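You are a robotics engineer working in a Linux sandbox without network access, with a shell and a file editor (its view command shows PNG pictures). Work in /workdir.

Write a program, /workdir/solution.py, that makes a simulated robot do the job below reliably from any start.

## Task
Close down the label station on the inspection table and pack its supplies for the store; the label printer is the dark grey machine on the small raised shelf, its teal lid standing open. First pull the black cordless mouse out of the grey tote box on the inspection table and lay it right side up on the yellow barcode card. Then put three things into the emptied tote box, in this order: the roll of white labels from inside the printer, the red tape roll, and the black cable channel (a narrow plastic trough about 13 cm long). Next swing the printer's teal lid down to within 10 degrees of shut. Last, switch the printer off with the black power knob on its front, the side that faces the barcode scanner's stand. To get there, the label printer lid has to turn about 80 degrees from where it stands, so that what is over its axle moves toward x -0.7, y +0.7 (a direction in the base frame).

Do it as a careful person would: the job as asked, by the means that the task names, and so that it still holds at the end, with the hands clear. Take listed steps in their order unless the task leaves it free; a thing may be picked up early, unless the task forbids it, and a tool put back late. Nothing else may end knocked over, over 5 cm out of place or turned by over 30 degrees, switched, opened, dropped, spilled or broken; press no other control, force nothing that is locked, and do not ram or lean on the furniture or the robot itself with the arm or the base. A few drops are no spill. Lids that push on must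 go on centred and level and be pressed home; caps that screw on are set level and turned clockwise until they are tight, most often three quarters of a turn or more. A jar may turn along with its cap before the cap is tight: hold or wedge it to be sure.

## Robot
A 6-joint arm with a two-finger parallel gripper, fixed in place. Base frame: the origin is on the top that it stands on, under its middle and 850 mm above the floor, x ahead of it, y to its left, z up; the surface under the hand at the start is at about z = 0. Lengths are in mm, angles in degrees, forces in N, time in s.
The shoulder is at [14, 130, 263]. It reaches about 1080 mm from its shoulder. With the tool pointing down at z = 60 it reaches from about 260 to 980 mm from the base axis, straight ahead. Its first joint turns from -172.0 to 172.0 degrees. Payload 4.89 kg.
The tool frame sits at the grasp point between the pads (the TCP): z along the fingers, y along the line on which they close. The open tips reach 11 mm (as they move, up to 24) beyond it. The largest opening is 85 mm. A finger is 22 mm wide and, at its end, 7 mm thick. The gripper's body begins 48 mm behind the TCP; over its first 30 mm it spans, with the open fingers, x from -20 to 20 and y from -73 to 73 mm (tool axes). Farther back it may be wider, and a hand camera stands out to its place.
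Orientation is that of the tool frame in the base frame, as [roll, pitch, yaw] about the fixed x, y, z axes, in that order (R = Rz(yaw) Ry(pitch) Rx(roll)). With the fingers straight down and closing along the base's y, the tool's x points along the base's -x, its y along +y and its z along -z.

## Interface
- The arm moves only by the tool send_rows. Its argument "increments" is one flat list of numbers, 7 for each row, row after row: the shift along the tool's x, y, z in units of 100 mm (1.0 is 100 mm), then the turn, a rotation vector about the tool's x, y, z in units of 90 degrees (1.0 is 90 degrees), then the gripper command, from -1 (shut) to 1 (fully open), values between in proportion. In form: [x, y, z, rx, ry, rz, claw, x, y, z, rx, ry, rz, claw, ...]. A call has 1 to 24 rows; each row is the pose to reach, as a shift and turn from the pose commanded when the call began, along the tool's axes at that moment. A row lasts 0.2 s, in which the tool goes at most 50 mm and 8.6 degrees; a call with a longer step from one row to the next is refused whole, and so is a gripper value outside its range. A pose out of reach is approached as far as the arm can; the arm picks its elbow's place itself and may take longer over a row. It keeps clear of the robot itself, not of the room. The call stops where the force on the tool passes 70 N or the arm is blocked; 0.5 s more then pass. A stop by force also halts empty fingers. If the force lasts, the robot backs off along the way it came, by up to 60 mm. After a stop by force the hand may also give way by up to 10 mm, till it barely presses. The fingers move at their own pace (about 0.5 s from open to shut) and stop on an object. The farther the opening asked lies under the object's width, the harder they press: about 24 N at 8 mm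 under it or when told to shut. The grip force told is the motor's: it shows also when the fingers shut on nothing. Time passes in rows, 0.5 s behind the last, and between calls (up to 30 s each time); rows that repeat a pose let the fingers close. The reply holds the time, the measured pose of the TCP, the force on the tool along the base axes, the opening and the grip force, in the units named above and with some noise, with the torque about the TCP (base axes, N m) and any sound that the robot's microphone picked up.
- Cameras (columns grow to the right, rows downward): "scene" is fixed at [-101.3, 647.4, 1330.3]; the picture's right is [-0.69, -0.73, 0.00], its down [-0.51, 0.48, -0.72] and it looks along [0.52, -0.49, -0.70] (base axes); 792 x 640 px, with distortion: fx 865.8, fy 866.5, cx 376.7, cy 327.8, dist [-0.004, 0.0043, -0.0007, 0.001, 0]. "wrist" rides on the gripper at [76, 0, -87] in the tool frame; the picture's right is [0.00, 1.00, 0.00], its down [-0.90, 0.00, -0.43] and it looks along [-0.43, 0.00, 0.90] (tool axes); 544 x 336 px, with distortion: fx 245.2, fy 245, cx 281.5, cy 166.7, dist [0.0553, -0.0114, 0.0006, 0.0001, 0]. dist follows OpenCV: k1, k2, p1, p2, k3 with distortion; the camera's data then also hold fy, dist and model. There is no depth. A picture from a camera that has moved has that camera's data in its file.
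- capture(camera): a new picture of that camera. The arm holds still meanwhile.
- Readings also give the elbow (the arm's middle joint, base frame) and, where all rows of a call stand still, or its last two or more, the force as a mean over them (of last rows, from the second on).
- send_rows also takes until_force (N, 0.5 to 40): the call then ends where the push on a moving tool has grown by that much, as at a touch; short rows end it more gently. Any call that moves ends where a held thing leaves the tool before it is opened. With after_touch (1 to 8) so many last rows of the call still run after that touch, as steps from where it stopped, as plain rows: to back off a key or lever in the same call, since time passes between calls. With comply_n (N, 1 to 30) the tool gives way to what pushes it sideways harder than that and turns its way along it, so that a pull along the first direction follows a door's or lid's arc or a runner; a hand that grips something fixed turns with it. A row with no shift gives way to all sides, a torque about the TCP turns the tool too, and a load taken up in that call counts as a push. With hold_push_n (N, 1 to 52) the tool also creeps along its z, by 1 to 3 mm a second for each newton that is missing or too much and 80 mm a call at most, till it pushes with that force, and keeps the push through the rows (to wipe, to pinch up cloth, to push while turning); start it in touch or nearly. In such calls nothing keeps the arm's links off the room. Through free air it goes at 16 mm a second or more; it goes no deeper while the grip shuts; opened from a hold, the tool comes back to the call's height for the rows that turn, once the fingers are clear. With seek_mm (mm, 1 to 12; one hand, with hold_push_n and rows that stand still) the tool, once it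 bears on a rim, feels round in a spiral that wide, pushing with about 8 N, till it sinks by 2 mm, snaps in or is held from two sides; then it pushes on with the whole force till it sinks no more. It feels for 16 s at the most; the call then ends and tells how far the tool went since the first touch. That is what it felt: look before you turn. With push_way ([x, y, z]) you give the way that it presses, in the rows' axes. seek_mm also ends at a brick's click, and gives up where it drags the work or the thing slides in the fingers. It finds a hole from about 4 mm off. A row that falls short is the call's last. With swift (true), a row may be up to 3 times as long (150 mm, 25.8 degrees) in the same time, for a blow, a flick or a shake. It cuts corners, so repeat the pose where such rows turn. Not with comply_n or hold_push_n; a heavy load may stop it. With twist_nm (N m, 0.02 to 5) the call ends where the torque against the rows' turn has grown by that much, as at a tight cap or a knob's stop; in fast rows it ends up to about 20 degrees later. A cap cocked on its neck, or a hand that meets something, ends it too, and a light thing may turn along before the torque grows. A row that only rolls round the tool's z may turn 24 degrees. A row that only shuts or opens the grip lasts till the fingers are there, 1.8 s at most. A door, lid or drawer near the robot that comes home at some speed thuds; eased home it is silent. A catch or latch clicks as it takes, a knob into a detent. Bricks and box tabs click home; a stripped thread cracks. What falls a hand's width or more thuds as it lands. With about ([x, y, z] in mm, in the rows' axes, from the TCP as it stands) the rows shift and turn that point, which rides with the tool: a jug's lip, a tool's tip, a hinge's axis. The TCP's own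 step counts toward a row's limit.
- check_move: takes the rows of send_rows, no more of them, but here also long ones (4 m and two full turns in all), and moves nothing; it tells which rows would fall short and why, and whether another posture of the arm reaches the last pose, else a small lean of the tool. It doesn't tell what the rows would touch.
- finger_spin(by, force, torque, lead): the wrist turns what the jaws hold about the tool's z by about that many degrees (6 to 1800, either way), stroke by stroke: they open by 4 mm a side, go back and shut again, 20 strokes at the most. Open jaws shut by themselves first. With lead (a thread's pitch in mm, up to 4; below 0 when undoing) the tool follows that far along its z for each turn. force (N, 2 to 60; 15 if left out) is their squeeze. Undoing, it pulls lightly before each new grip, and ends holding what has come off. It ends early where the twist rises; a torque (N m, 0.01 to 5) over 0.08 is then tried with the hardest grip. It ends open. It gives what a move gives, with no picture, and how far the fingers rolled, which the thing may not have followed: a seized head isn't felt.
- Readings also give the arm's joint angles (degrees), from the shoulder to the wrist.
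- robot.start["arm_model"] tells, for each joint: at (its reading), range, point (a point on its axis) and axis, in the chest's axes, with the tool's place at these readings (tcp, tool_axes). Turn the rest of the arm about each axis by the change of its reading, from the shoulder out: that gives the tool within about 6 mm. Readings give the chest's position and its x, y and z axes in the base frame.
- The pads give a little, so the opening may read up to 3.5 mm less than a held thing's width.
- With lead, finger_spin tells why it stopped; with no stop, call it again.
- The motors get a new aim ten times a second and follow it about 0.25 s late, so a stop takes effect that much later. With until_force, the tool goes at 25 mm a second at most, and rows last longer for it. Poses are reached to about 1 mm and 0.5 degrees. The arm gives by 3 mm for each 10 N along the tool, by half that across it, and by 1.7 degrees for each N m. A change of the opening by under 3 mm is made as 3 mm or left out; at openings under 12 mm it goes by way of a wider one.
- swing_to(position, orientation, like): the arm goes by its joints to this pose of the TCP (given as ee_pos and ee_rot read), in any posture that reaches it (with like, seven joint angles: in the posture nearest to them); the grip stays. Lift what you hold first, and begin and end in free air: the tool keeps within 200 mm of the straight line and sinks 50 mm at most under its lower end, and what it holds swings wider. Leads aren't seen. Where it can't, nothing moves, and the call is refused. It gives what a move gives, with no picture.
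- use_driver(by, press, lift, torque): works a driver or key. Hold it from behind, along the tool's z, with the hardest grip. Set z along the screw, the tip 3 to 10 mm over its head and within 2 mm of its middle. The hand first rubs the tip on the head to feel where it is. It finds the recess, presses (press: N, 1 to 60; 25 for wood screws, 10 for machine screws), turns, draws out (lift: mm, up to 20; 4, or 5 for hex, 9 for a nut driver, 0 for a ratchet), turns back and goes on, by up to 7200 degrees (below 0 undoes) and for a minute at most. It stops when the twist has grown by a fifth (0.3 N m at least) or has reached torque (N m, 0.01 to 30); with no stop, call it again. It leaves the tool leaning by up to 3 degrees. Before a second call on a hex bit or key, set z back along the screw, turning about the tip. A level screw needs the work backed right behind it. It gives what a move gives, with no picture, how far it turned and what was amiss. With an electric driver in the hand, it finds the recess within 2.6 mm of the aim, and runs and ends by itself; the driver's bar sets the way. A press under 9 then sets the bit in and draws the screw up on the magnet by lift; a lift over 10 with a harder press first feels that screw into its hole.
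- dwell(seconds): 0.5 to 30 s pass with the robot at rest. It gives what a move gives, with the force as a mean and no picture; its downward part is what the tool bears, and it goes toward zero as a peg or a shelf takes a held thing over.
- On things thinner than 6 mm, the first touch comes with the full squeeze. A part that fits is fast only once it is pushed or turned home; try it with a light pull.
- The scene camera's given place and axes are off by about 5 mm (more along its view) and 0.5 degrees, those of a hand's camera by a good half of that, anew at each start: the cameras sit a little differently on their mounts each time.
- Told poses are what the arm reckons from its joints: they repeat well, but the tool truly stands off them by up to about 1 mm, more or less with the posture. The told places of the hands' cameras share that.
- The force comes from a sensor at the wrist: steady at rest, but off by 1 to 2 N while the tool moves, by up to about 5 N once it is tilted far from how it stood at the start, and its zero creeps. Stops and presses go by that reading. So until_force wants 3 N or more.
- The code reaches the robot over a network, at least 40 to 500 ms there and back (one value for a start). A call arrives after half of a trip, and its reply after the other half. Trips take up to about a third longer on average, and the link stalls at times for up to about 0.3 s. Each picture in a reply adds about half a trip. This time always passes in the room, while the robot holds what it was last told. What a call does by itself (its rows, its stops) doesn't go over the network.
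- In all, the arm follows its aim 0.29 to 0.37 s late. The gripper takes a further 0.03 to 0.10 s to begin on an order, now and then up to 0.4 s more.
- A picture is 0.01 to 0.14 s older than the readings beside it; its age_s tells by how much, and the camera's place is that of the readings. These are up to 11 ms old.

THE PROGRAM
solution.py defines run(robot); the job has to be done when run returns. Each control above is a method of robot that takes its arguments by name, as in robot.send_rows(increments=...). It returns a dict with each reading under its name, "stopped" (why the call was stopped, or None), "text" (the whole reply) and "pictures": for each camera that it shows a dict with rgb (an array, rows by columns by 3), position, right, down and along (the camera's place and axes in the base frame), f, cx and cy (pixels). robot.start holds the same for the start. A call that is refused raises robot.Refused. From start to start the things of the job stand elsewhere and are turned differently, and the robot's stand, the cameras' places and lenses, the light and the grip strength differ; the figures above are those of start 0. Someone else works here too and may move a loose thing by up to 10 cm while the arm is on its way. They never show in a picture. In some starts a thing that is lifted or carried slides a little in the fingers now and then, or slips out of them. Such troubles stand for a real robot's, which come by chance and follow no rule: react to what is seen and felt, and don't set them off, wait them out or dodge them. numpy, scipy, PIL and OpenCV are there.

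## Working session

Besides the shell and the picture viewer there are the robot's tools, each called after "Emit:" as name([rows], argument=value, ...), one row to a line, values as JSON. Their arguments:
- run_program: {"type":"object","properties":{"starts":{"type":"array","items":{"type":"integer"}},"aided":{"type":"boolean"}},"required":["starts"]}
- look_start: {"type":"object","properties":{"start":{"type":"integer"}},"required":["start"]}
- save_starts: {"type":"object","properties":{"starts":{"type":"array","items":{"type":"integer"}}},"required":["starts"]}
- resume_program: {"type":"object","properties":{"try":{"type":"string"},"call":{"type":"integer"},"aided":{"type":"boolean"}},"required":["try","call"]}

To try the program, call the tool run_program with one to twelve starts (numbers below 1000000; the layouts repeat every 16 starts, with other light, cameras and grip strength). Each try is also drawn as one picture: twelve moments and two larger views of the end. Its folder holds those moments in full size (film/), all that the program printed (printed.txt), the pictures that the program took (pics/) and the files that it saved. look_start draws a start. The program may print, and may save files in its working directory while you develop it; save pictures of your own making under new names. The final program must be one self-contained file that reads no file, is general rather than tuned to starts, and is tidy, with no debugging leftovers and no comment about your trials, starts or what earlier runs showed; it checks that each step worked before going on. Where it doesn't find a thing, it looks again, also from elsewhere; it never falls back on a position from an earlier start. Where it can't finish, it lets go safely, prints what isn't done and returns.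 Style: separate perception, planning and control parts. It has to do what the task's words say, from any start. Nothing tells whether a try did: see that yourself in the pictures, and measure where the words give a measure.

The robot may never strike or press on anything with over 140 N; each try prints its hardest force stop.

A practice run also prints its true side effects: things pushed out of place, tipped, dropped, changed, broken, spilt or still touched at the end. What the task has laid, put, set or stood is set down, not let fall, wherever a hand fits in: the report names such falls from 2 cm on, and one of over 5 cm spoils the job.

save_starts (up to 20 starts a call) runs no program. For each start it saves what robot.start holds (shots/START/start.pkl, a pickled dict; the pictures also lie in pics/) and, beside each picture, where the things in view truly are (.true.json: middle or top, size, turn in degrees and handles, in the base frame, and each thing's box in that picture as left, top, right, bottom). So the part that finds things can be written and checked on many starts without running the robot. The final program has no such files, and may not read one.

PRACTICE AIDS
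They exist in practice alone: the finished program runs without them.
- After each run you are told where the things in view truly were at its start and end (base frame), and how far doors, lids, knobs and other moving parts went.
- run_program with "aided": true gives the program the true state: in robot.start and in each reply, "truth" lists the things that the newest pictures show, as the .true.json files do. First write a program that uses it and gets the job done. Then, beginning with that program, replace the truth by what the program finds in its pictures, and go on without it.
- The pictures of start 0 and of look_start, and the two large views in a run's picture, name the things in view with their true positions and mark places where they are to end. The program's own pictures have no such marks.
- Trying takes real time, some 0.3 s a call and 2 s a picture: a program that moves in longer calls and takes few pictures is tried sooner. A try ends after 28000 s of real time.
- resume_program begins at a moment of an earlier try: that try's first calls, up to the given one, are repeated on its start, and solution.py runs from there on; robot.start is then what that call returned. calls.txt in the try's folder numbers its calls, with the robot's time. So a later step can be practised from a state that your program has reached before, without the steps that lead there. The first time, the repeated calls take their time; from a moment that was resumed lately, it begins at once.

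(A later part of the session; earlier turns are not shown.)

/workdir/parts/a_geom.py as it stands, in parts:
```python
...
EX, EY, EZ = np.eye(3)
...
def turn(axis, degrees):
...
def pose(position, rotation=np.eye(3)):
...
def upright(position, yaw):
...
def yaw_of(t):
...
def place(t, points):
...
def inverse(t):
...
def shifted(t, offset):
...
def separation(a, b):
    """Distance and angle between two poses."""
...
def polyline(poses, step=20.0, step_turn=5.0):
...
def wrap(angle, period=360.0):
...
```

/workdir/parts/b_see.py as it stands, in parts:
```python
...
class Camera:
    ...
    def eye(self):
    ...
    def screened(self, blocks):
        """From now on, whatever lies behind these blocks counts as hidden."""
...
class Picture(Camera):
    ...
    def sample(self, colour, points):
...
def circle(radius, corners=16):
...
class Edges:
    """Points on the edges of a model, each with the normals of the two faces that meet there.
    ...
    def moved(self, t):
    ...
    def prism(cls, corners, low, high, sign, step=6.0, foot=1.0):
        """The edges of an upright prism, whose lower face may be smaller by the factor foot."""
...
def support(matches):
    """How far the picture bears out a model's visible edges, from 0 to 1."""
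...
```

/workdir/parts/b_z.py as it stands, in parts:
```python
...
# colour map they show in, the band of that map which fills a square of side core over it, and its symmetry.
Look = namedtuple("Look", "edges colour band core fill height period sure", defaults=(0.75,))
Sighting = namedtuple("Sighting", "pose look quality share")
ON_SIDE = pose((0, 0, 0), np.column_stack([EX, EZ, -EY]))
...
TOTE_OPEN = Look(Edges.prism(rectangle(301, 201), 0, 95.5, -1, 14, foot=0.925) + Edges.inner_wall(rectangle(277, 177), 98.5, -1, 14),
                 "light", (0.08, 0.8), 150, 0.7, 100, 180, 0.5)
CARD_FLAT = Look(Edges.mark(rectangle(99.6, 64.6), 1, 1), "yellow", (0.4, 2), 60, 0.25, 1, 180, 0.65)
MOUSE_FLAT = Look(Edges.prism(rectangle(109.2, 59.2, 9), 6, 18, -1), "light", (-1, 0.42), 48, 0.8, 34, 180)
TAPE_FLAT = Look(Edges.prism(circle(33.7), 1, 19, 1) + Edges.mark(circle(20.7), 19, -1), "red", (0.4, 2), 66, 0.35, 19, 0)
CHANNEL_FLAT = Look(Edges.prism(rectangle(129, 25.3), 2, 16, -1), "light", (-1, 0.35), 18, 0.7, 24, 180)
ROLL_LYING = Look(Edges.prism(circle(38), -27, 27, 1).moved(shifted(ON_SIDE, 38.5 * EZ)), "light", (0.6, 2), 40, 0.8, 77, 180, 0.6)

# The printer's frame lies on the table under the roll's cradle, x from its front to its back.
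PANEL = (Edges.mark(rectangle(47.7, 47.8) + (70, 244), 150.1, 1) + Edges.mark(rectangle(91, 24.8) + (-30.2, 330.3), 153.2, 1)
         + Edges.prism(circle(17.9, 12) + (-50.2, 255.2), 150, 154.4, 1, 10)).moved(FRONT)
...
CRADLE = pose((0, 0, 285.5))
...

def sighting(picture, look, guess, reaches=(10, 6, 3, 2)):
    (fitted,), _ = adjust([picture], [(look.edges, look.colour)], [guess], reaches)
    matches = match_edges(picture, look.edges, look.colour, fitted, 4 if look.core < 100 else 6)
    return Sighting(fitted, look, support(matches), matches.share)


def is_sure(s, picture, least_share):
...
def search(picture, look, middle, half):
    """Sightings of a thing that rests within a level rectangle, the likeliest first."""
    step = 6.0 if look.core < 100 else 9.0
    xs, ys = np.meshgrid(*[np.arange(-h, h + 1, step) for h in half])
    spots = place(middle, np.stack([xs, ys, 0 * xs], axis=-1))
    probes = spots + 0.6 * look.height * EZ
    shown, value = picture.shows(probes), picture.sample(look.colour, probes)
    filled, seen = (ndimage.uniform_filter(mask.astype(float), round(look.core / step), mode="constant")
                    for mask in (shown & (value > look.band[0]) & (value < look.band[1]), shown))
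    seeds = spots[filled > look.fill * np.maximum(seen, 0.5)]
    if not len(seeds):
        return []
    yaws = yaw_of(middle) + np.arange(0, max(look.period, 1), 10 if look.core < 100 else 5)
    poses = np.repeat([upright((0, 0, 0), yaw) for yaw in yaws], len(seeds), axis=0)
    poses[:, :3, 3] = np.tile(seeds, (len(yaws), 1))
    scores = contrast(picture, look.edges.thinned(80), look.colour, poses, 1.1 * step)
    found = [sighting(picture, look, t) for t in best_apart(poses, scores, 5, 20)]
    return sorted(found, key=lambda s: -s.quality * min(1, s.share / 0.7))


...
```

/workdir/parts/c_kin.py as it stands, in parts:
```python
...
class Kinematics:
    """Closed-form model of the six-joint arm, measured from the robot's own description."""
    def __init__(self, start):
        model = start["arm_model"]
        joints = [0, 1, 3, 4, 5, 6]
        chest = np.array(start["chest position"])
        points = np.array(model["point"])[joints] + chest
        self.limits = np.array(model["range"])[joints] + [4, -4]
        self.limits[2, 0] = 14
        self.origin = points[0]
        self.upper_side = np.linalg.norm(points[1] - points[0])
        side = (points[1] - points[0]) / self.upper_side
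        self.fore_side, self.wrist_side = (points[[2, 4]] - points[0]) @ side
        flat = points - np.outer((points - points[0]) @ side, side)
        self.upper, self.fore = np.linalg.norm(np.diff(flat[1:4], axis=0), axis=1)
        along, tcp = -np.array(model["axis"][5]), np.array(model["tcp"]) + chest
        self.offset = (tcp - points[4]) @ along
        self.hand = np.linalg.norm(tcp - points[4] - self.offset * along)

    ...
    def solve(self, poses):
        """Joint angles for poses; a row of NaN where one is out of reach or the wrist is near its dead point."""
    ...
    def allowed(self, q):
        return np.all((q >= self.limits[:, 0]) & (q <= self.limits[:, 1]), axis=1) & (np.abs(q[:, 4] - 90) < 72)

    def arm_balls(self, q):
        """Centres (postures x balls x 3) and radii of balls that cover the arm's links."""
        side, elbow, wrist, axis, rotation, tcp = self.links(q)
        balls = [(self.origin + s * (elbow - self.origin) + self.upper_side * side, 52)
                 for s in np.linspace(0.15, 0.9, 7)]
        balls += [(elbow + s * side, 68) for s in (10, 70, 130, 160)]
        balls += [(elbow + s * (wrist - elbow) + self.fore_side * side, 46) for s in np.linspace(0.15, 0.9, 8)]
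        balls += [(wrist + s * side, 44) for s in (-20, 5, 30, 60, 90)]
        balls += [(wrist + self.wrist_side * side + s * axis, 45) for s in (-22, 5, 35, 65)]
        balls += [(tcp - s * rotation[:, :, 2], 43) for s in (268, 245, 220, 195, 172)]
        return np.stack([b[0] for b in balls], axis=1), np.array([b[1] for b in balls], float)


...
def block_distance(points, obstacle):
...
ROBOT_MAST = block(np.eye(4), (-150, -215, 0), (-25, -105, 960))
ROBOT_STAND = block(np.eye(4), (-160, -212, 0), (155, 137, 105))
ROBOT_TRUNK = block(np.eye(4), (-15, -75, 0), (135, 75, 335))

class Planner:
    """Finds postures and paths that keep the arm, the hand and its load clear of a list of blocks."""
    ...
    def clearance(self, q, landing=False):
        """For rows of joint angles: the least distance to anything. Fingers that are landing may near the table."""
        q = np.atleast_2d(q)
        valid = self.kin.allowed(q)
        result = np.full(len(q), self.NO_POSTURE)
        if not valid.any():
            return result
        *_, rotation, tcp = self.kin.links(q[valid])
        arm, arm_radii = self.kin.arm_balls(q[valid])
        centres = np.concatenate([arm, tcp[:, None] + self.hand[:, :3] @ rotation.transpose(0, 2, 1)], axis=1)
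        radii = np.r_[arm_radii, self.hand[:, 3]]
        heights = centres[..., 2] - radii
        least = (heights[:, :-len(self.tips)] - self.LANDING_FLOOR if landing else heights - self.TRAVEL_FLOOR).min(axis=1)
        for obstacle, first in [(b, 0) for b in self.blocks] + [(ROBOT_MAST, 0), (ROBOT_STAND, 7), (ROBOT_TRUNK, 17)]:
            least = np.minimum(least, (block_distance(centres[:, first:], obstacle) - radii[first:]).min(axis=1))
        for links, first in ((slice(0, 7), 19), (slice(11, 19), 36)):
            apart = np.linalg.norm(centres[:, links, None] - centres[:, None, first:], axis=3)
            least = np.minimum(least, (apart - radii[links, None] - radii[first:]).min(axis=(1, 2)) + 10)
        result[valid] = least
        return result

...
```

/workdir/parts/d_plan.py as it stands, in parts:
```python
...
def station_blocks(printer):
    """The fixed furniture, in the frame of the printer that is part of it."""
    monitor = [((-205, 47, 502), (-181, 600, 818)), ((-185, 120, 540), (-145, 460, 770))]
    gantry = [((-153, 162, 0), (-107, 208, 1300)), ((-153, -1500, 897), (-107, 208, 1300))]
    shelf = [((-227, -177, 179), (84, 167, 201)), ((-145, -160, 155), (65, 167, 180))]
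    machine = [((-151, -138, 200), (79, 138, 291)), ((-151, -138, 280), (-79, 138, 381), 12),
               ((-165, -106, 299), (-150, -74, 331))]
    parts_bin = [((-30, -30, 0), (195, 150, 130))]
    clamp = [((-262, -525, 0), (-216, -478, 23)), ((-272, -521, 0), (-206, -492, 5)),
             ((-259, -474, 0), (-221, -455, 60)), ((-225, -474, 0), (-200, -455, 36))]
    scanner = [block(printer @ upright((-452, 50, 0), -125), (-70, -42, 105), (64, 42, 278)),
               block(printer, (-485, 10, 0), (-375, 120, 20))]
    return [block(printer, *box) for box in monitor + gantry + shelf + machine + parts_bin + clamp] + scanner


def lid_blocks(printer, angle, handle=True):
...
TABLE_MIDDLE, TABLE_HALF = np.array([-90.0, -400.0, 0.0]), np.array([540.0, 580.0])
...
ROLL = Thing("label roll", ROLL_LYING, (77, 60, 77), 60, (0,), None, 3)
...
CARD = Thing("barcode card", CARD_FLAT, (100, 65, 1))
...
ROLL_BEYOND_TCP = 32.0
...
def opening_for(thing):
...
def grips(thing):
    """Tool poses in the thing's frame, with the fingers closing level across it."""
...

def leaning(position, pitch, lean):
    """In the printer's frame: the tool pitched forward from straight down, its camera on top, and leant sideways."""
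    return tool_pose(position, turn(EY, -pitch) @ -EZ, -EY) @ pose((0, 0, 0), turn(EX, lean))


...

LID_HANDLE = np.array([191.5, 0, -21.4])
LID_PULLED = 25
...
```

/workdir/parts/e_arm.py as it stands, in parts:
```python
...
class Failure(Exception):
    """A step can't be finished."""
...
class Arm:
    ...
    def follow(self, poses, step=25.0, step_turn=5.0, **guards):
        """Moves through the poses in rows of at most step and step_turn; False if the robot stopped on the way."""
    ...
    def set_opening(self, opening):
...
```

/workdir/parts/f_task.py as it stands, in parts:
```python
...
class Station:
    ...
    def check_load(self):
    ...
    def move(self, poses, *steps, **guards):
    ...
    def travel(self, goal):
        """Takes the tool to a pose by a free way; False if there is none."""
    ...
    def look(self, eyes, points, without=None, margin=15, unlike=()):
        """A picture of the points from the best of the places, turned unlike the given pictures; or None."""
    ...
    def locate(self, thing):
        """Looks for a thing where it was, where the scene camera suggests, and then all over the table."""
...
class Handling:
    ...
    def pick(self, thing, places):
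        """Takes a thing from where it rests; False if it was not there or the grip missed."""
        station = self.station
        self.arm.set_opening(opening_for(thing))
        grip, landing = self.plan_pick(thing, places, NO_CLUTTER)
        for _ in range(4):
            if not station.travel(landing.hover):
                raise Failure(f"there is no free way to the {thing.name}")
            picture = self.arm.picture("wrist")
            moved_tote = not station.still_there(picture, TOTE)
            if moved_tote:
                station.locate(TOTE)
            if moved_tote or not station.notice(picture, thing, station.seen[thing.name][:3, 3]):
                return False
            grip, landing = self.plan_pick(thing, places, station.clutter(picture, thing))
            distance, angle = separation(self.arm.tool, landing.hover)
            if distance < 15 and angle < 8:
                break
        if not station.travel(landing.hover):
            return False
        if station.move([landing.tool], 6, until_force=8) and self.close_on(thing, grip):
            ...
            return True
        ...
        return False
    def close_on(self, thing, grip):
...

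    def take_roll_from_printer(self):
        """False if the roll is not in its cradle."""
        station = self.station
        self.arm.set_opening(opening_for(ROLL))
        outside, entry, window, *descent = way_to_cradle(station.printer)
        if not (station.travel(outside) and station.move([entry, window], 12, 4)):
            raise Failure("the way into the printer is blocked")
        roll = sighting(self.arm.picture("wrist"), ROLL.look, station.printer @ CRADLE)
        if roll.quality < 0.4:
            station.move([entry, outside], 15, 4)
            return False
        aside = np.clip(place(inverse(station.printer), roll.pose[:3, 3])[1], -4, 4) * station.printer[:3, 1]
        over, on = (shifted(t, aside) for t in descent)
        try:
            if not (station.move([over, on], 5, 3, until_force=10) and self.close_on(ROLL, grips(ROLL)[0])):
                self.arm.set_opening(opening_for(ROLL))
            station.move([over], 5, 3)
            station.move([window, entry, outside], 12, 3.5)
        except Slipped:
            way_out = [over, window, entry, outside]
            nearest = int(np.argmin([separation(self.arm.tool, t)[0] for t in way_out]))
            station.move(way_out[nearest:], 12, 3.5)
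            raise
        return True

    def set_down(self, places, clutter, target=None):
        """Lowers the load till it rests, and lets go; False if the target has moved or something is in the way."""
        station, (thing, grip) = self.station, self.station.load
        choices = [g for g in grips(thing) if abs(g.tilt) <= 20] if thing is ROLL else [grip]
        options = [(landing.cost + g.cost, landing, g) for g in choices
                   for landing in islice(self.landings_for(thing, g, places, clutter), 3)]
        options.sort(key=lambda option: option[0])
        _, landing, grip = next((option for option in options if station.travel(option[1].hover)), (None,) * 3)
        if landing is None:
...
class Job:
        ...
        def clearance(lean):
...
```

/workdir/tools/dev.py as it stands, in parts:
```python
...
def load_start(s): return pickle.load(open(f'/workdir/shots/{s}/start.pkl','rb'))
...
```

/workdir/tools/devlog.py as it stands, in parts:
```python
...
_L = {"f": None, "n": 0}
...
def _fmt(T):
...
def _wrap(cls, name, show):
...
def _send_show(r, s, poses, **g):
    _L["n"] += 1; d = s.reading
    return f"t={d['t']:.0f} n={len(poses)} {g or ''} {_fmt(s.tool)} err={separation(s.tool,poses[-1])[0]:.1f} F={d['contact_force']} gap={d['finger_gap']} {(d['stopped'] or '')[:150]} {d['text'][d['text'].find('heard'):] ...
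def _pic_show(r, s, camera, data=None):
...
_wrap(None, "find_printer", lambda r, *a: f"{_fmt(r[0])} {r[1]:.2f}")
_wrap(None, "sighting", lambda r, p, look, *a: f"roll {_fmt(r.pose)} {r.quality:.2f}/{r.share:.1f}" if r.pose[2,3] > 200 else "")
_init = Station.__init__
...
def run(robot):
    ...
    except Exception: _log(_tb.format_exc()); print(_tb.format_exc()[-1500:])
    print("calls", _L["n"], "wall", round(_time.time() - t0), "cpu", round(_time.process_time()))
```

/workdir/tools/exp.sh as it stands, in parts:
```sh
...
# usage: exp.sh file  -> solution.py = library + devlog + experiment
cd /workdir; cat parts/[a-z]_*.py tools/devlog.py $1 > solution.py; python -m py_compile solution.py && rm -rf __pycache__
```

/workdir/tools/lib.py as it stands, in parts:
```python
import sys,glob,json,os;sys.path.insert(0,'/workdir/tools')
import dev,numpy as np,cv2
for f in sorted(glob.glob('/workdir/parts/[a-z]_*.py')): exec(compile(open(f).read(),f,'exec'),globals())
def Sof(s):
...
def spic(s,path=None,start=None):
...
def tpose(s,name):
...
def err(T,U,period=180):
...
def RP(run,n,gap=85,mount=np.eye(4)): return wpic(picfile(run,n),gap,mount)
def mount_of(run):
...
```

View /workdir/view/a.png

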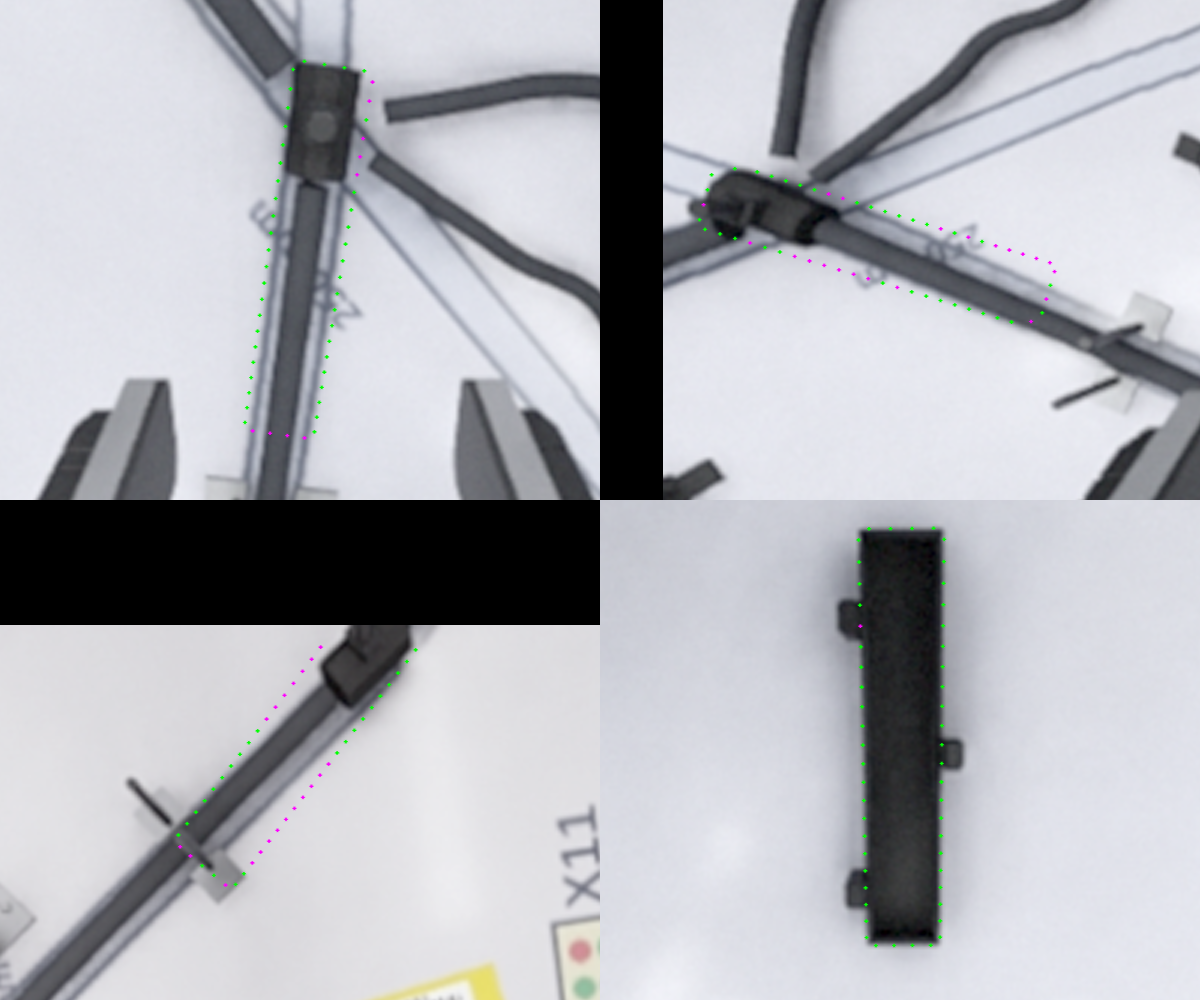

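```bash
cd /workdir; cat > tools/ed.py <<'E'
def sub(f,a,b):
    f='/workdir/parts/'+{'a':'a_geom','b':'b_see','z':'b_z','c':'c_kin','d':'d_plan','e':'e_arm','f':'f_task'}[f]+'.py' if len(f)==1 else f
    s=open(f).read(); assert s.count(a)==1,(f,s.count(a),a); open(f,'w').write(s.replace(a,b))
def cut(f,a,b,new):
    f='/workdir/parts/'+{'a':'a_geom','b':'b_see','z':'b_z','c':'c_kin','d':'d_plan','e':'e_arm','f':'f_task'}[f]+'.py' if len(f)==1 else f
    s=open(f).read(); assert s.count(a)==1,(f,s.count(a),a); i=s.index(a); j=s.index(b,i) if b else len(s); open(f,'w').write(s[:i]+new+s[j:])
E
python - <<'E'
import sys;sys.path.insert(0,'/workdir/tools')
from ed import *
sub('c','self.fore_side * side, 46) for s in np.linspace(0.15, 0.9, 8)]','self.fore_side * side, 62) for s in np.linspace(0.15, 0.9, 8)]')
sub('c','balls += [(wrist + s * side, 44) for s in (-20, 5, 30, 60, 90)]','balls += [(wrist + s * side, radius) for s, radius in ((-20, 44), (5, 66), (30, 44), (60, 44), (90, 44))]')
sub('c','& (np.abs(q[:, 4] - 90) < 72)','')
sub('c','        self.limits[2, 0] = 14\n','        self.limits[2, 0], self.limits[4] = 14, (18, 143)\n')
sub('c','axis=1) \n','axis=1)\n')
sub('c','(-15, -75, 0), (135, 75, 335))','(-30, -90, 0), (155, 95, 360))')
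sub('c','.min(axis=(1, 2)) + 10)','.min(axis=(1, 2)) + allowance)')
sub('c','for links, first in ((slice(0, 7), 19), (slice(11, 19), 36)):','for links, first, allowance in ((slice(0, 7), 19, 0), (slice(11, 19), 36, 25)):')
sub('z','''    return Sighting(fitted, look, support(matches), matches.share)''','''    quality = support(matches)
    if quality and look.band[0] < 0:
        within = matches.point - (2 + 1.5 * matches.pixel[:, None]) * matches.across
        quality *= np.mean(picture.sample(look.colour, within) < look.band[1])
    return Sighting(fitted, look, quality, matches.share)''')
sub('z','"light", (0.08, 0.8), 150, 0.7, 100, 180, 0.5)','"light", (0.08, 0.8), 190, 0.55, 100, 180, 0.5)')
sub('z','look.fill * np.maximum(seen, 0.5)','look.fill * np.maximum(seen, 0.3)')
sub('z','''
# The printer's frame lies''','''ROLL_IN_SHADE = ROLL_LYING._replace(band=(0.3, 2), sure=0.35)

# The printer's frame lies''')
sub('d','''    machine = [((-151, -138, 200), (79, 138, 291)), ((-151, -138, 280), (-79, 138, 381), 12),
               ((-165, -106, 299), (-150, -74, 331))]''','''    machine = [((-151, -138, 200), (79, 138, 286)), ((-151, -138, 280), (-79, 138, 381), 12),
               ((-165, -106, 299), (-150, -74, 331)), ((-50, 37, 280), (50, 44, 325)), ((-50, -44, 280), (50, -37, 325))]''')
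cut('d','def leaning(position','LID_HANDLE =','''# Stations of the tool in the printer's frame: x, y, z, then its lean sideways, its pitch from straight down, its yaw.
WAY_TO_WINDOW = np.array([(-200, -90, 480, 40, 60, 0), (-85, -20, 470, 40, 52, 0), (-58, 0, 409, 4, 62, 0)], float)


def station_poses(printer, stations):
    flat = np.reshape(stations, (-1, 6))
    poses = np.tile(np.eye(4), (len(flat), 1, 1))
    poses[:, :3, :3] = Rotation.from_euler("xyz", flat[:, 3:] * (1, -1, 1) + (180, 0, 0), degrees=True).as_matrix()
    poses[:, :3, 3] = flat[:, :3]
    return (printer @ poses).reshape(np.shape(stations)[:-1] + (4, 4))


def way_to_roll(kinematics, blocks, printer, roll):
    """Tool poses from the window between the printer's head and its lid to a grip on the roll, or None.

    Two stations and the grip's angles are varied at random, round after round, toward the widest clearance.
    """
    local, window = inverse(printer) @ roll, WAY_TO_WINDOW[-1]
    axis, yaw = local[:3, 3] + ROLL.size[2] / 2 * EZ, wrap(yaw_of(local), 180)
    blocks = [b for b in blocks if block_distance(place(printer, window[:3]), b) < 260]
    hand = Planner(kinematics, blocks, opening_for(ROLL))
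    rims = Edges.prism(circle(38), -29, 29, 1, 16).moved(shifted(ON_SIDE, ROLL_BEYOND_TCP * EZ)).point

    def ways(choices):
        angles = choices[:, 12:] + (0, 0, yaw)
        pointing = station_poses(np.eye(4), np.c_[0 * angles, angles])[:, :3, 2]
        grip = np.c_[axis - ROLL_BEYOND_TCP * pointing, angles]
        corners = [window + 0 * grip, (window + grip) / 2 + choices[:, :6], grip + choices[:, 6:12], grip]
        stations = [a + s * (b - a) for a, b in zip(corners, corners[1:]) for s in np.arange(1, 6) / 5]
        return station_poses(printer, np.stack(stations, axis=1))

    def clearances(poses):
        points = poses[..., None, :3, 3] + rims @ np.swapaxes(poses[..., :3, :3], -1, -2)
        return (hand.clearance(kinematics.solve(poses)).reshape(poses.shape[:-2]),
                np.min([block_distance(points, b).min(axis=-1) for b in blocks], axis=0))

    usual = np.array([7, 0, -2, 0, 3, 0, -3, 0, 12, 0, 6, 0, 0, 30, 0], float)
    scale = np.array([8, 8, 8, 4, 6, 4, 6, 4, 5, 3, 5, 3, 3, 8, 3], float)
    mean, spread, random = usual, scale, np.random.default_rng(0)
    for _ in range(14):
        choices = mean + spread * random.standard_normal((60, 15))
        free, free_load = clearances(ways(choices))
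        costs = (np.logaddexp.reduce(-np.c_[free, free_load + 6] / 2.5, axis=1)
                 + np.square((choices - usual) / scale) @ np.r_[[0.01] * 12, 0.1, 0.01, 0.1])
        best = choices[np.argsort(costs)[:10]]
        mean, spread = best.mean(axis=0), 0.6 * spread + 0.4 * best.std(axis=0)
    way = ways(mean[None])[0]
    free, free_load = clearances(way)
    return list(way) if free.min() > 0 and free_load.min() > -4 else None


''')
cut('f','    def take_roll_from_printer','    def set_down','''    def take_roll_from_printer(self):
        """Reaches in for the roll and comes out again, with it if the grip held; False if the roll is not in there."""
        station = self.station
        self.arm.set_opening(opening_for(ROLL))
        way = list(station_poses(station.printer, WAY_TO_WINDOW))
        if not station.travel(way[0]):
            raise Failure("there is no free way to the printer")
        try:
            if not station.move(way[1:], 12, 4, until_force=15):
                raise Failure("the way into the printer is blocked")
            picture = self.arm.picture("wrist")
            found = [s for s in search(picture, ROLL_IN_SHADE, station.printer @ CRADLE, (66, 102)) if is_sure(s, picture, 0.6)]
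            if found:
                descent = way_to_roll(self.arm.kin, station.blocks(), station.printer, found[0].pose)
                if descent is None:
                    raise Failure("the hand has no room to take the label roll")
                way += descent
                if not (station.move(descent, 8, 3, until_force=10) and self.close_on(ROLL, grips(ROLL)[0])):
                    self.arm.set_opening(opening_for(ROLL))
        finally:
            self.retrace(way)
        return bool(found)

    def retrace(self, way):
        """Goes back to the start of a way from wherever on it the tool is, even if the load is lost meanwhile."""
        way = [way[0]] + polyline(way, 10, 3)
        for _ in range(3):
            nearest = int(np.argmin([np.add(*separation(self.arm.tool, t)) for t in way]))
            if self.arm.follow(way[nearest::-1], 12, 4):
                break
        self.station.check_load()

''')
sub('f','''        for _ in range(4):
            picture = self.station.locate(target)
            clutter''','''        for attempt in range(4):
            picture = self.station.locate(target) if attempt or target is CARD else None
            clutter''')
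sub('tools/devlog.py','''{d['text'][d['text'].find('heard'):][:40] if 'heard' in d['text'] else ''}"''','''{[l[:70] for l in d['text'].splitlines() if 'heard' in l or 'leant' in l] or ''}"''')
sub('tools/devlog.py','''_wrap(None, "sighting", lambda r, p, look, *a: f"roll {_fmt(r.pose)} {r.quality:.2f}/{r.share:.1f}" if r.pose[2,3] > 200 else "")''','''_wrap(None, "search", lambda r, p, look, m, *a: "roll " + " ".join(f"{_fmt(x.pose)}{x.quality:.2f}/{x.share:.1f}" for x in r[:3]) if m[2,3] > 200 else "")
_wrap(None, "way_to_roll", lambda r, *a: f"{r and [_fmt(t) for t in r[4::5]]}")''')
sub('tools/devlog.py','''(d['stopped'] or '')[:150]''','''(d['stopped'] or '')[:75]''')
sub('tools/devlog.py','''    print("calls",''','''    print([l for l in _L["st"].arm.reading["text"].splitlines() if "hardest" in l], "calls",''')
E
cat > /tmp/t1.py <<'E'
import sys,time;sys.path.insert(0,'/workdir/tools')
from lib import *
for run in ('007_start33','007_start32'):
    S,M=mount_of(run);p=RP(run,37,82,M);t=time.time()
    print([(err(s.pose,S),round(s.quality,2),round(s.share,2)) for s in search(p,ROLL_IN_SHADE,S@CRADLE,(66,102))],time.time()-t)
for n,(u,v,a) in ((1,(0,0,0)),(0,(0,0,0)),(13,(0,0,0)),(1,(-30,4,-2)),(1,(-40,0,0)),(1,(30,0,0)),(1,(55,0,0)),(1,(0,-80,0)),(1,(0,80,0)),(1,(-30,-80,0))):
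    S=Sof(n);kin=Kinematics(dev.load_start(n));bl=station_blocks(S)+lid_blocks(S,85);t=time.time()
    w=way_to_roll(kin,bl,S,S@CRADLE@upright((u,v,0),a));print(n,u,v,round(time.time()-t,1),end=' ')
    if w is None: print(None);continue
    print(Planner(kin,bl,82).clearance(kin.solve(w)).round().astype(int),[(np.r_[e[:3,3],(Rotation.from_matrix(e[:3,:3]@turn(EX,180)).as_euler('xyz',degrees=True))]).round().astype(int).tolist() for e in inverse(S)@np.array(w[4::5])])
E
OMP_NUM_THREADS=1 python /tmp/t1.py
```

```text
[('(-1.0,0.5,0.1)', 0.47, 1.0), ('(-23.7,-0.4,8.1)', 0.23, 1.0), ('(79.5,50.1,-24.6)', 0.2, 1.0), ('(21.2,-81.8,37.4)', 0.2, 0.79), ('(72.7,-24.3,67.6)', 0.16, 1.0)] 0.18773603439331055
[('(-27.8,2.6,-1.6)', 1.0, 1.0), ('(73.8,55.8,-89.8)', 0.32, 1.0), ('(73.7,-63.8,56.7)', 0.16, 1.0), ('(73.6,-33.8,53.5)', 0.15, 1.0), ('(-9.9,94.0,70.1)', 0.11, 0.83)] 0.16802072525024414
1 0 0 2.3 [14 13 12 11 10  9  9 12 15 17 15 12 10  7  5] [[-51, -2, 379, 3, -45, 2], [-27, -3, 369, 3, -34, 0], [-16, -2, 351, 3, -31, 2]]
0 0 0 2.3 [14 13 12 11 10  9 11 14 17 20 17 15 12 10  7] [[-48, -4, 377, 4, -43, 1], [-24, -3, 368, 3, -32, 0], [-16, -1, 352, 2, -29, 2]]
13 0 0 2.2 [14 12 11 10  9  8 11 15 15 18 19 17 15 13 11] [[-45, -4, 378, 4, -45, 0], [-19, -1, 366, 2, -30, -1], [-15, -1, 352, 0, -27, 1]]
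1 -30 4 2.3 [14 14 13 12 10  9  9 13 16 17 16 14 12 10  8] [[-51, -4, 379, 4, -44, 2], [-38, -2, 367, 2, -31, 0], [-44, 3, 353, 2, -26, 0]]
1 -40 0 2.3 [15 14 13 12 10 10  7 10 15 17 14 12 10  7  5] [[-56, -3, 384, 3, -48, 2], [-41, -3, 368, 3, -29, 0], [-51, -2, 354, 3, -21, 1]]
1 30 0 2.2 [13 11  9  8  6  6  8 10 12 14 12 10  8  6  4] [[-36, -6, 381, 9, -48, 3], [12, -7, 374, 6, -40, 2], [12, -4, 350, 5, -35, 4]]
1 55 0 2.2 [12 10  9  6  4  5  7  8 13 13 12 10  9  7  4] [[-29, -6, 382, 8, -49, 1], [28, -6, 375, 8, -43, 3], [33, -5, 347, 6, -43, 4]]
1 0 -80 2.2 None
1 0 80 2.2 None
1 -30 -80 2.2 [15 14 13 13 12 13  9  9 11 12 12 12 12 11 10] [[-56, -33, 391, 4, -52, 4], [-43, -83, 366, -5, -34, -3], [-43, -80, 353, 0, -23, 1]]
```

```bash
cd /workdir; python - <<'E'
import sys;sys.path.insert(0,'/workdir/tools')
from ed import *
sub('z','''    if quality and look.band[0] < 0:
        within = matches.point - (2 + 1.5 * matches.pixel[:, None]) * matches.across
        quality *= np.mean(picture.sample(look.colour, within) < look.band[1])''','''    if quality and look.solid:
        inward = look.edges.sign[0] * (2 + 1.5 * matches.pixel[:, None]) * matches.across
        quality *= np.mean(in_band(look, picture.sample(look.colour, matches.point + inward)))''')
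sub('z','def sighting(picture','''def in_band(look, values):
    return (values > look.band[0]) & (values < look.band[1])


def sighting(picture''')
sub('z','(shown & (value > look.band[0]) & (value < look.band[1]), shown)','(shown & in_band(look, value), shown)')
sub('z','period sure", defaults=(0.75,))','period sure solid", defaults=(0.75, True))')
sub('z','100, 180, 0.5)','100, 180, 0.5, False)')
sub('z','60, 0.25, 1, 180, 0.65)','60, 0.25, 1, 180, 0.65, False)')
sub('z','66, 0.35, 19, 0)','66, 0.35, 19, 0, 0.75, False)')
sub('z','"light", (0.6, 2), 40, 0.8, 77, 180, 0.6)','"light", (0.5, 2), 40, 0.8, 77, 180, 0.6)')
sub('z','band=(0.3, 2), sure=0.35','band=(0.22, 2), sure=0.3')
E
cat > /tmp/t2.py <<'E'
import sys,time;sys.path.insert(0,'/workdir/tools')
from lib import *
for run in ('007_start33','007_start32'):
    S,M=mount_of(run);p=RP(run,37,82,M)
    print([(err(s.pose,S),round(s.quality,2),round(s.share,2)) for s in search(p,ROLL_IN_SHADE,S@CRADLE,(66,102))][:3])
    c=place(S,[(0,0,362),(-20,0,357),(-35,0,340),(0,70,286),(-40,-70,286)]);print(p.sample('light',c).round(2))
def go(run,n,look,gap=60,z=0):
    S,M=mount_of(run);p=RP(run,n,gap,M);p.screened(station_blocks(S)+lid_blocks(S,85)+[ROBOT_MAST,ROBOT_STAND]);t=time.time()
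    print(run,n,[(err(s.pose,S),round(s.quality,2),round(s.share,2)) for s in search(p,look,S@pose(TABLE_MIDDLE+(0,0,z)),TABLE_HALF)][:3],round(time.time()-t,1))
for n in (12,14,91,93,99,101): go('007_start33',n,CHANNEL_FLAT)
go('007_start33',143,CHANNEL_FLAT,z=4);go('007_start32',13,CHANNEL_FLAT);go('007_start32',11,CHANNEL_FLAT)
for n in (11,16,33): go('007_start32',n,MOUSE_FLAT)
go('007_start33',67,ROLL_LYING,z=4)
for n in (42,47,59,66): go('007_start32',n,ROLL_LYING)
for n in (45,48,108,115,67): go('007_start33',n,TOTE_OPEN)
for s in range(16):
    S=Sof(s);p=spic(s);p.screened(station_blocks(S)+lid_blocks(S,85)+[ROBOT_MAST,ROBOT_STAND]);T=tpose(s,'cable channel')
    print(s,[(err(x.pose,T),round(x.quality,2),round(x.share,2)) for x in search(p,CHANNEL_FLAT,S@pose(TABLE_MIDDLE),TABLE_HALF)][:2])
E
OMP_NUM_THREADS=1 python /tmp/t2.py
```

```text
[('(-1.0,0.5,0.1)', 0.47, 1.0), ('(79.5,50.1,-24.6)', 0.2, 1.0), ('(21.2,-81.8,37.4)', 0.17, 0.79)]
[0.56 0.61 0.6  0.18 0.16]
[('(-27.8,2.6,-1.6)', 0.82, 1.0), ('(73.8,55.8,-89.8)', 0.32, 1.0), ('(73.7,-63.8,56.7)', 0.16, 1.0)]
[0.27 0.69 0.8  0.22 0.14]
007_start33 12 [('(-16.2,-722.6,-67.8)', 0.56, 0.74), ('(-126.7,-744.7,41.4)', 0.52, 0.54), ('(-108.3,-728.4,41.5)', 0.33, 0.7)] 0.5
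007_start33 14 [('(-270.1,-876.0,49.8)', 0.48, 0.83), ('(-285.8,-917.9,68.7)', 0.58, 0.52), ('(-201.4,-802.1,42.7)', 0.2, 1.0)] 0.1
007_start33 91 [('(-119.6,-813.9,34.6)', 0.51, 0.48), ('(-231.6,-718.3,64.4)', 0.5, 0.46), ('(-261.0,-882.0,58.2)', 0.23, 1.0)] 0.1
007_start33 93 [('(-126.8,-806.9,43.2)', 0.49, 0.52), ('(77.2,-991.8,-89.3)', 0.41, 0.5), ('(-244.8,-853.5,42.7)', 0.21, 1.0)] 0.1
007_start33 99 [('(114.4,-240.3,-61.1)', 1.0, 1.0), ('(-39.9,-241.2,23.8)', 0.5, 0.52), ('(58.8,-370.9,51.2)', 0.51, 0.48)] 0.1
007_start33 101 [('(113.9,-240.3,-61.2)', 0.97, 1.0), ('(90.0,-197.1,-60.9)', 0.42, 0.77), ('(252.5,-341.9,-46.6)', 0.53, 0.44)] 0.2
007_start33 143 [('(-256.5,-289.7,-56.6)', 1.0, 1.0), ('(-109.5,-240.1,78.1)', 0.57, 1.0), ('(-209.5,-12.4,85.7)', 0.6, 0.56)] 0.7
007_start32 13 [('(214.8,-469.0,35.8)', 0.41, 1.0), ('(-58.1,-687.7,42.7)', 0.38, 0.81), ('(256.9,-438.5,35.9)', 0.33, 0.78)] 0.2
007_start32 11 [('(131.9,-126.0,-14.3)', 0.83, 0.5), ('(132.3,-126.2,-14.3)', 0.85, 0.48), ('(-420.9,-334.5,90.0)', 0.32, 0.89)] 0.4
007_start32 11 [('(-262.0,-286.7,90.0)', 1.0, 1.0), ('(-262.1,-247.0,-89.7)', 0.61, 1.0), ('(-261.7,-342.7,-89.9)', 0.42, 1.0)] 0.4
007_start32 16 [('(-261.7,-286.6,-89.9)', 1.0, 1.0), ('(-262.0,-240.6,-89.5)', 0.55, 1.0), ('(-261.7,-336.4,-90.0)', 0.51, 1.0)] 0.7
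007_start32 33 [('(-83.8,-548.7,9.3)', 1.0, 1.0), ('(-356.2,-283.9,-43.9)', 1.0, 0.22), ('(-71.1,-546.6,9.3)', 0.31, 1.0)] 0.1
007_start33 67 [('(-180.0,-280.1,0.7)', 1.0, 0.98), ('(-231.0,-547.0,82.2)', 0.4, 0.46), ('(-57.0,-321.9,-86.0)', 0.25, 0.96)] 3.1
007_start32 42 [('(-349.3,-757.3,-78.3)', 0.4, 0.9), ('(-262.6,-796.6,20.4)', 0.35, 0.52), ('(-286.2,-736.4,-68.7)', 0.23, 0.81)] 1.2
007_start32 47 [('(-188.8,-318.1,69.3)', 0.38, 0.77), ('(75.3,-717.6,-71.7)', 0.3, 0.71), ('(-67.1,-615.1,-27.9)', 0.28, 1.0)] 2.1
007_start32 59 [('(-58.5,-651.4,36.2)', 0.43, 0.6), ('(-217.8,-781.1,38.9)', 0.35, 1.0), ('(-132.4,-703.6,51.6)', 0.29, 1.0)] 2.2
007_start32 66 [('(-586.7,147.2,48.1)', 0.8, 0.46), ('(-79.2,78.6,-85.9)', 0.27, 1.0), ('(-514.0,68.2,41.8)', 0.42, 0.38)] 2.2
007_start33 45 [('(-327.0,-431.9,69.9)', 0.36, 0.63), ('(-188.1,-353.8,34.3)', 0.26, 0.84), ('(-186.6,-414.7,-64.4)', 0.2, 0.65)] 0.1
007_start33 48 [('(-259.8,-295.6,0.1)', 0.42, 0.95), ('(-252.9,-420.2,5.8)', 0.5, 0.53), ('(-283.2,-284.4,-39.5)', 0.35, 0.9)] 0.4
007_start33 108 [('(-194.3,-285.0,-63.7)', 0.44, 0.7), ('(-310.6,-290.5,89.3)', 0.44, 0.78), ('(-210.1,-198.4,89.8)', 0.49, 0.56)] 0.9
007_start33 115 [('(-203.1,-394.8,-78.7)', 0.58, 0.71), ('(-200.8,-251.1,71.7)', 0.44, 0.7), ('(-193.8,-210.1,76.8)', 0.48, 0.62)] 0.5
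007_start33 67 [('(-260.1,-284.4,-0.0)', 0.99, 0.92), ('(-256.9,-279.0,-3.2)', 0.84, 0.89), ('(-265.0,-276.8,-4.0)', 0.8, 0.9)] 1.3
0 [('(-113.2,-665.7,48.6)', 0.34, 1.0), ('(-180.2,-762.6,61.5)', 0.24, 0.81)]
1 [('(-333.0,444.3,-84.1)', 0.55, 1.0), ('(-256.0,12.2,-74.8)', 0.54, 1.0)]
2 [('(43.2,-2.6,-0.2)', 0.83, 1.0), ('(206.2,-270.9,86.8)', 0.78, 1.0)]
3 [('(-18.8,3.7,-0.2)', 0.97, 1.0), ('(-1.6,224.2,15.3)', 0.48, 1.0)]
4 [('(-12.0,2.5,-0.3)', 0.94, 1.0), ('(5.9,-213.1,31.9)', 0.54, 1.0)]
5 [('(-59.2,-255.7,2.5)', 0.76, 0.85), ('(-264.2,-553.9,50.2)', 0.25, 1.0)]
6 [('(9.3,-7.9,0.5)', 0.9, 0.83), ('(149.8,255.3,18.9)', 0.49, 1.0)]
7 [('(266.3,-67.7,-46.0)', 0.48, 1.0), ('(529.0,-421.5,-57.7)', 0.38, 1.0)]
8 [('(398.7,-210.8,34.4)', 0.6, 1.0), ('(186.7,264.2,-10.2)', 0.46, 1.0)]
9 [('(-6.3,-32.7,-0.7)', 0.94, 1.0), ('(137.7,72.1,-60.7)', 0.5, 1.0)]
10 [('(0.6,-22.8,-0.6)', 0.97, 1.0), ('(434.5,-222.0,-51.1)', 0.48, 1.0)]
11 [('(0.1,-11.9,-0.7)', 0.94, 1.0), ('(187.4,60.8,-41.1)', 0.45, 1.0)]
12 [('(253.7,113.6,-31.8)', 0.52, 1.0), ('(611.1,-145.6,-40.1)', 0.48, 1.0)]
13 [('(-93.0,286.0,-59.7)', 0.85, 0.87), ('(237.7,208.2,-22.3)', 0.57, 1.0)]
14 [('(571.1,306.5,5.4)', 0.4, 1.0), ('(168.9,238.1,10.7)', 0.37, 1.0)]
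15 [('(-577.9,-247.9,2.8)', 0.59, 1.0), ('(-136.7,-194.5,11.6)', 0.54, 1.0)]
```

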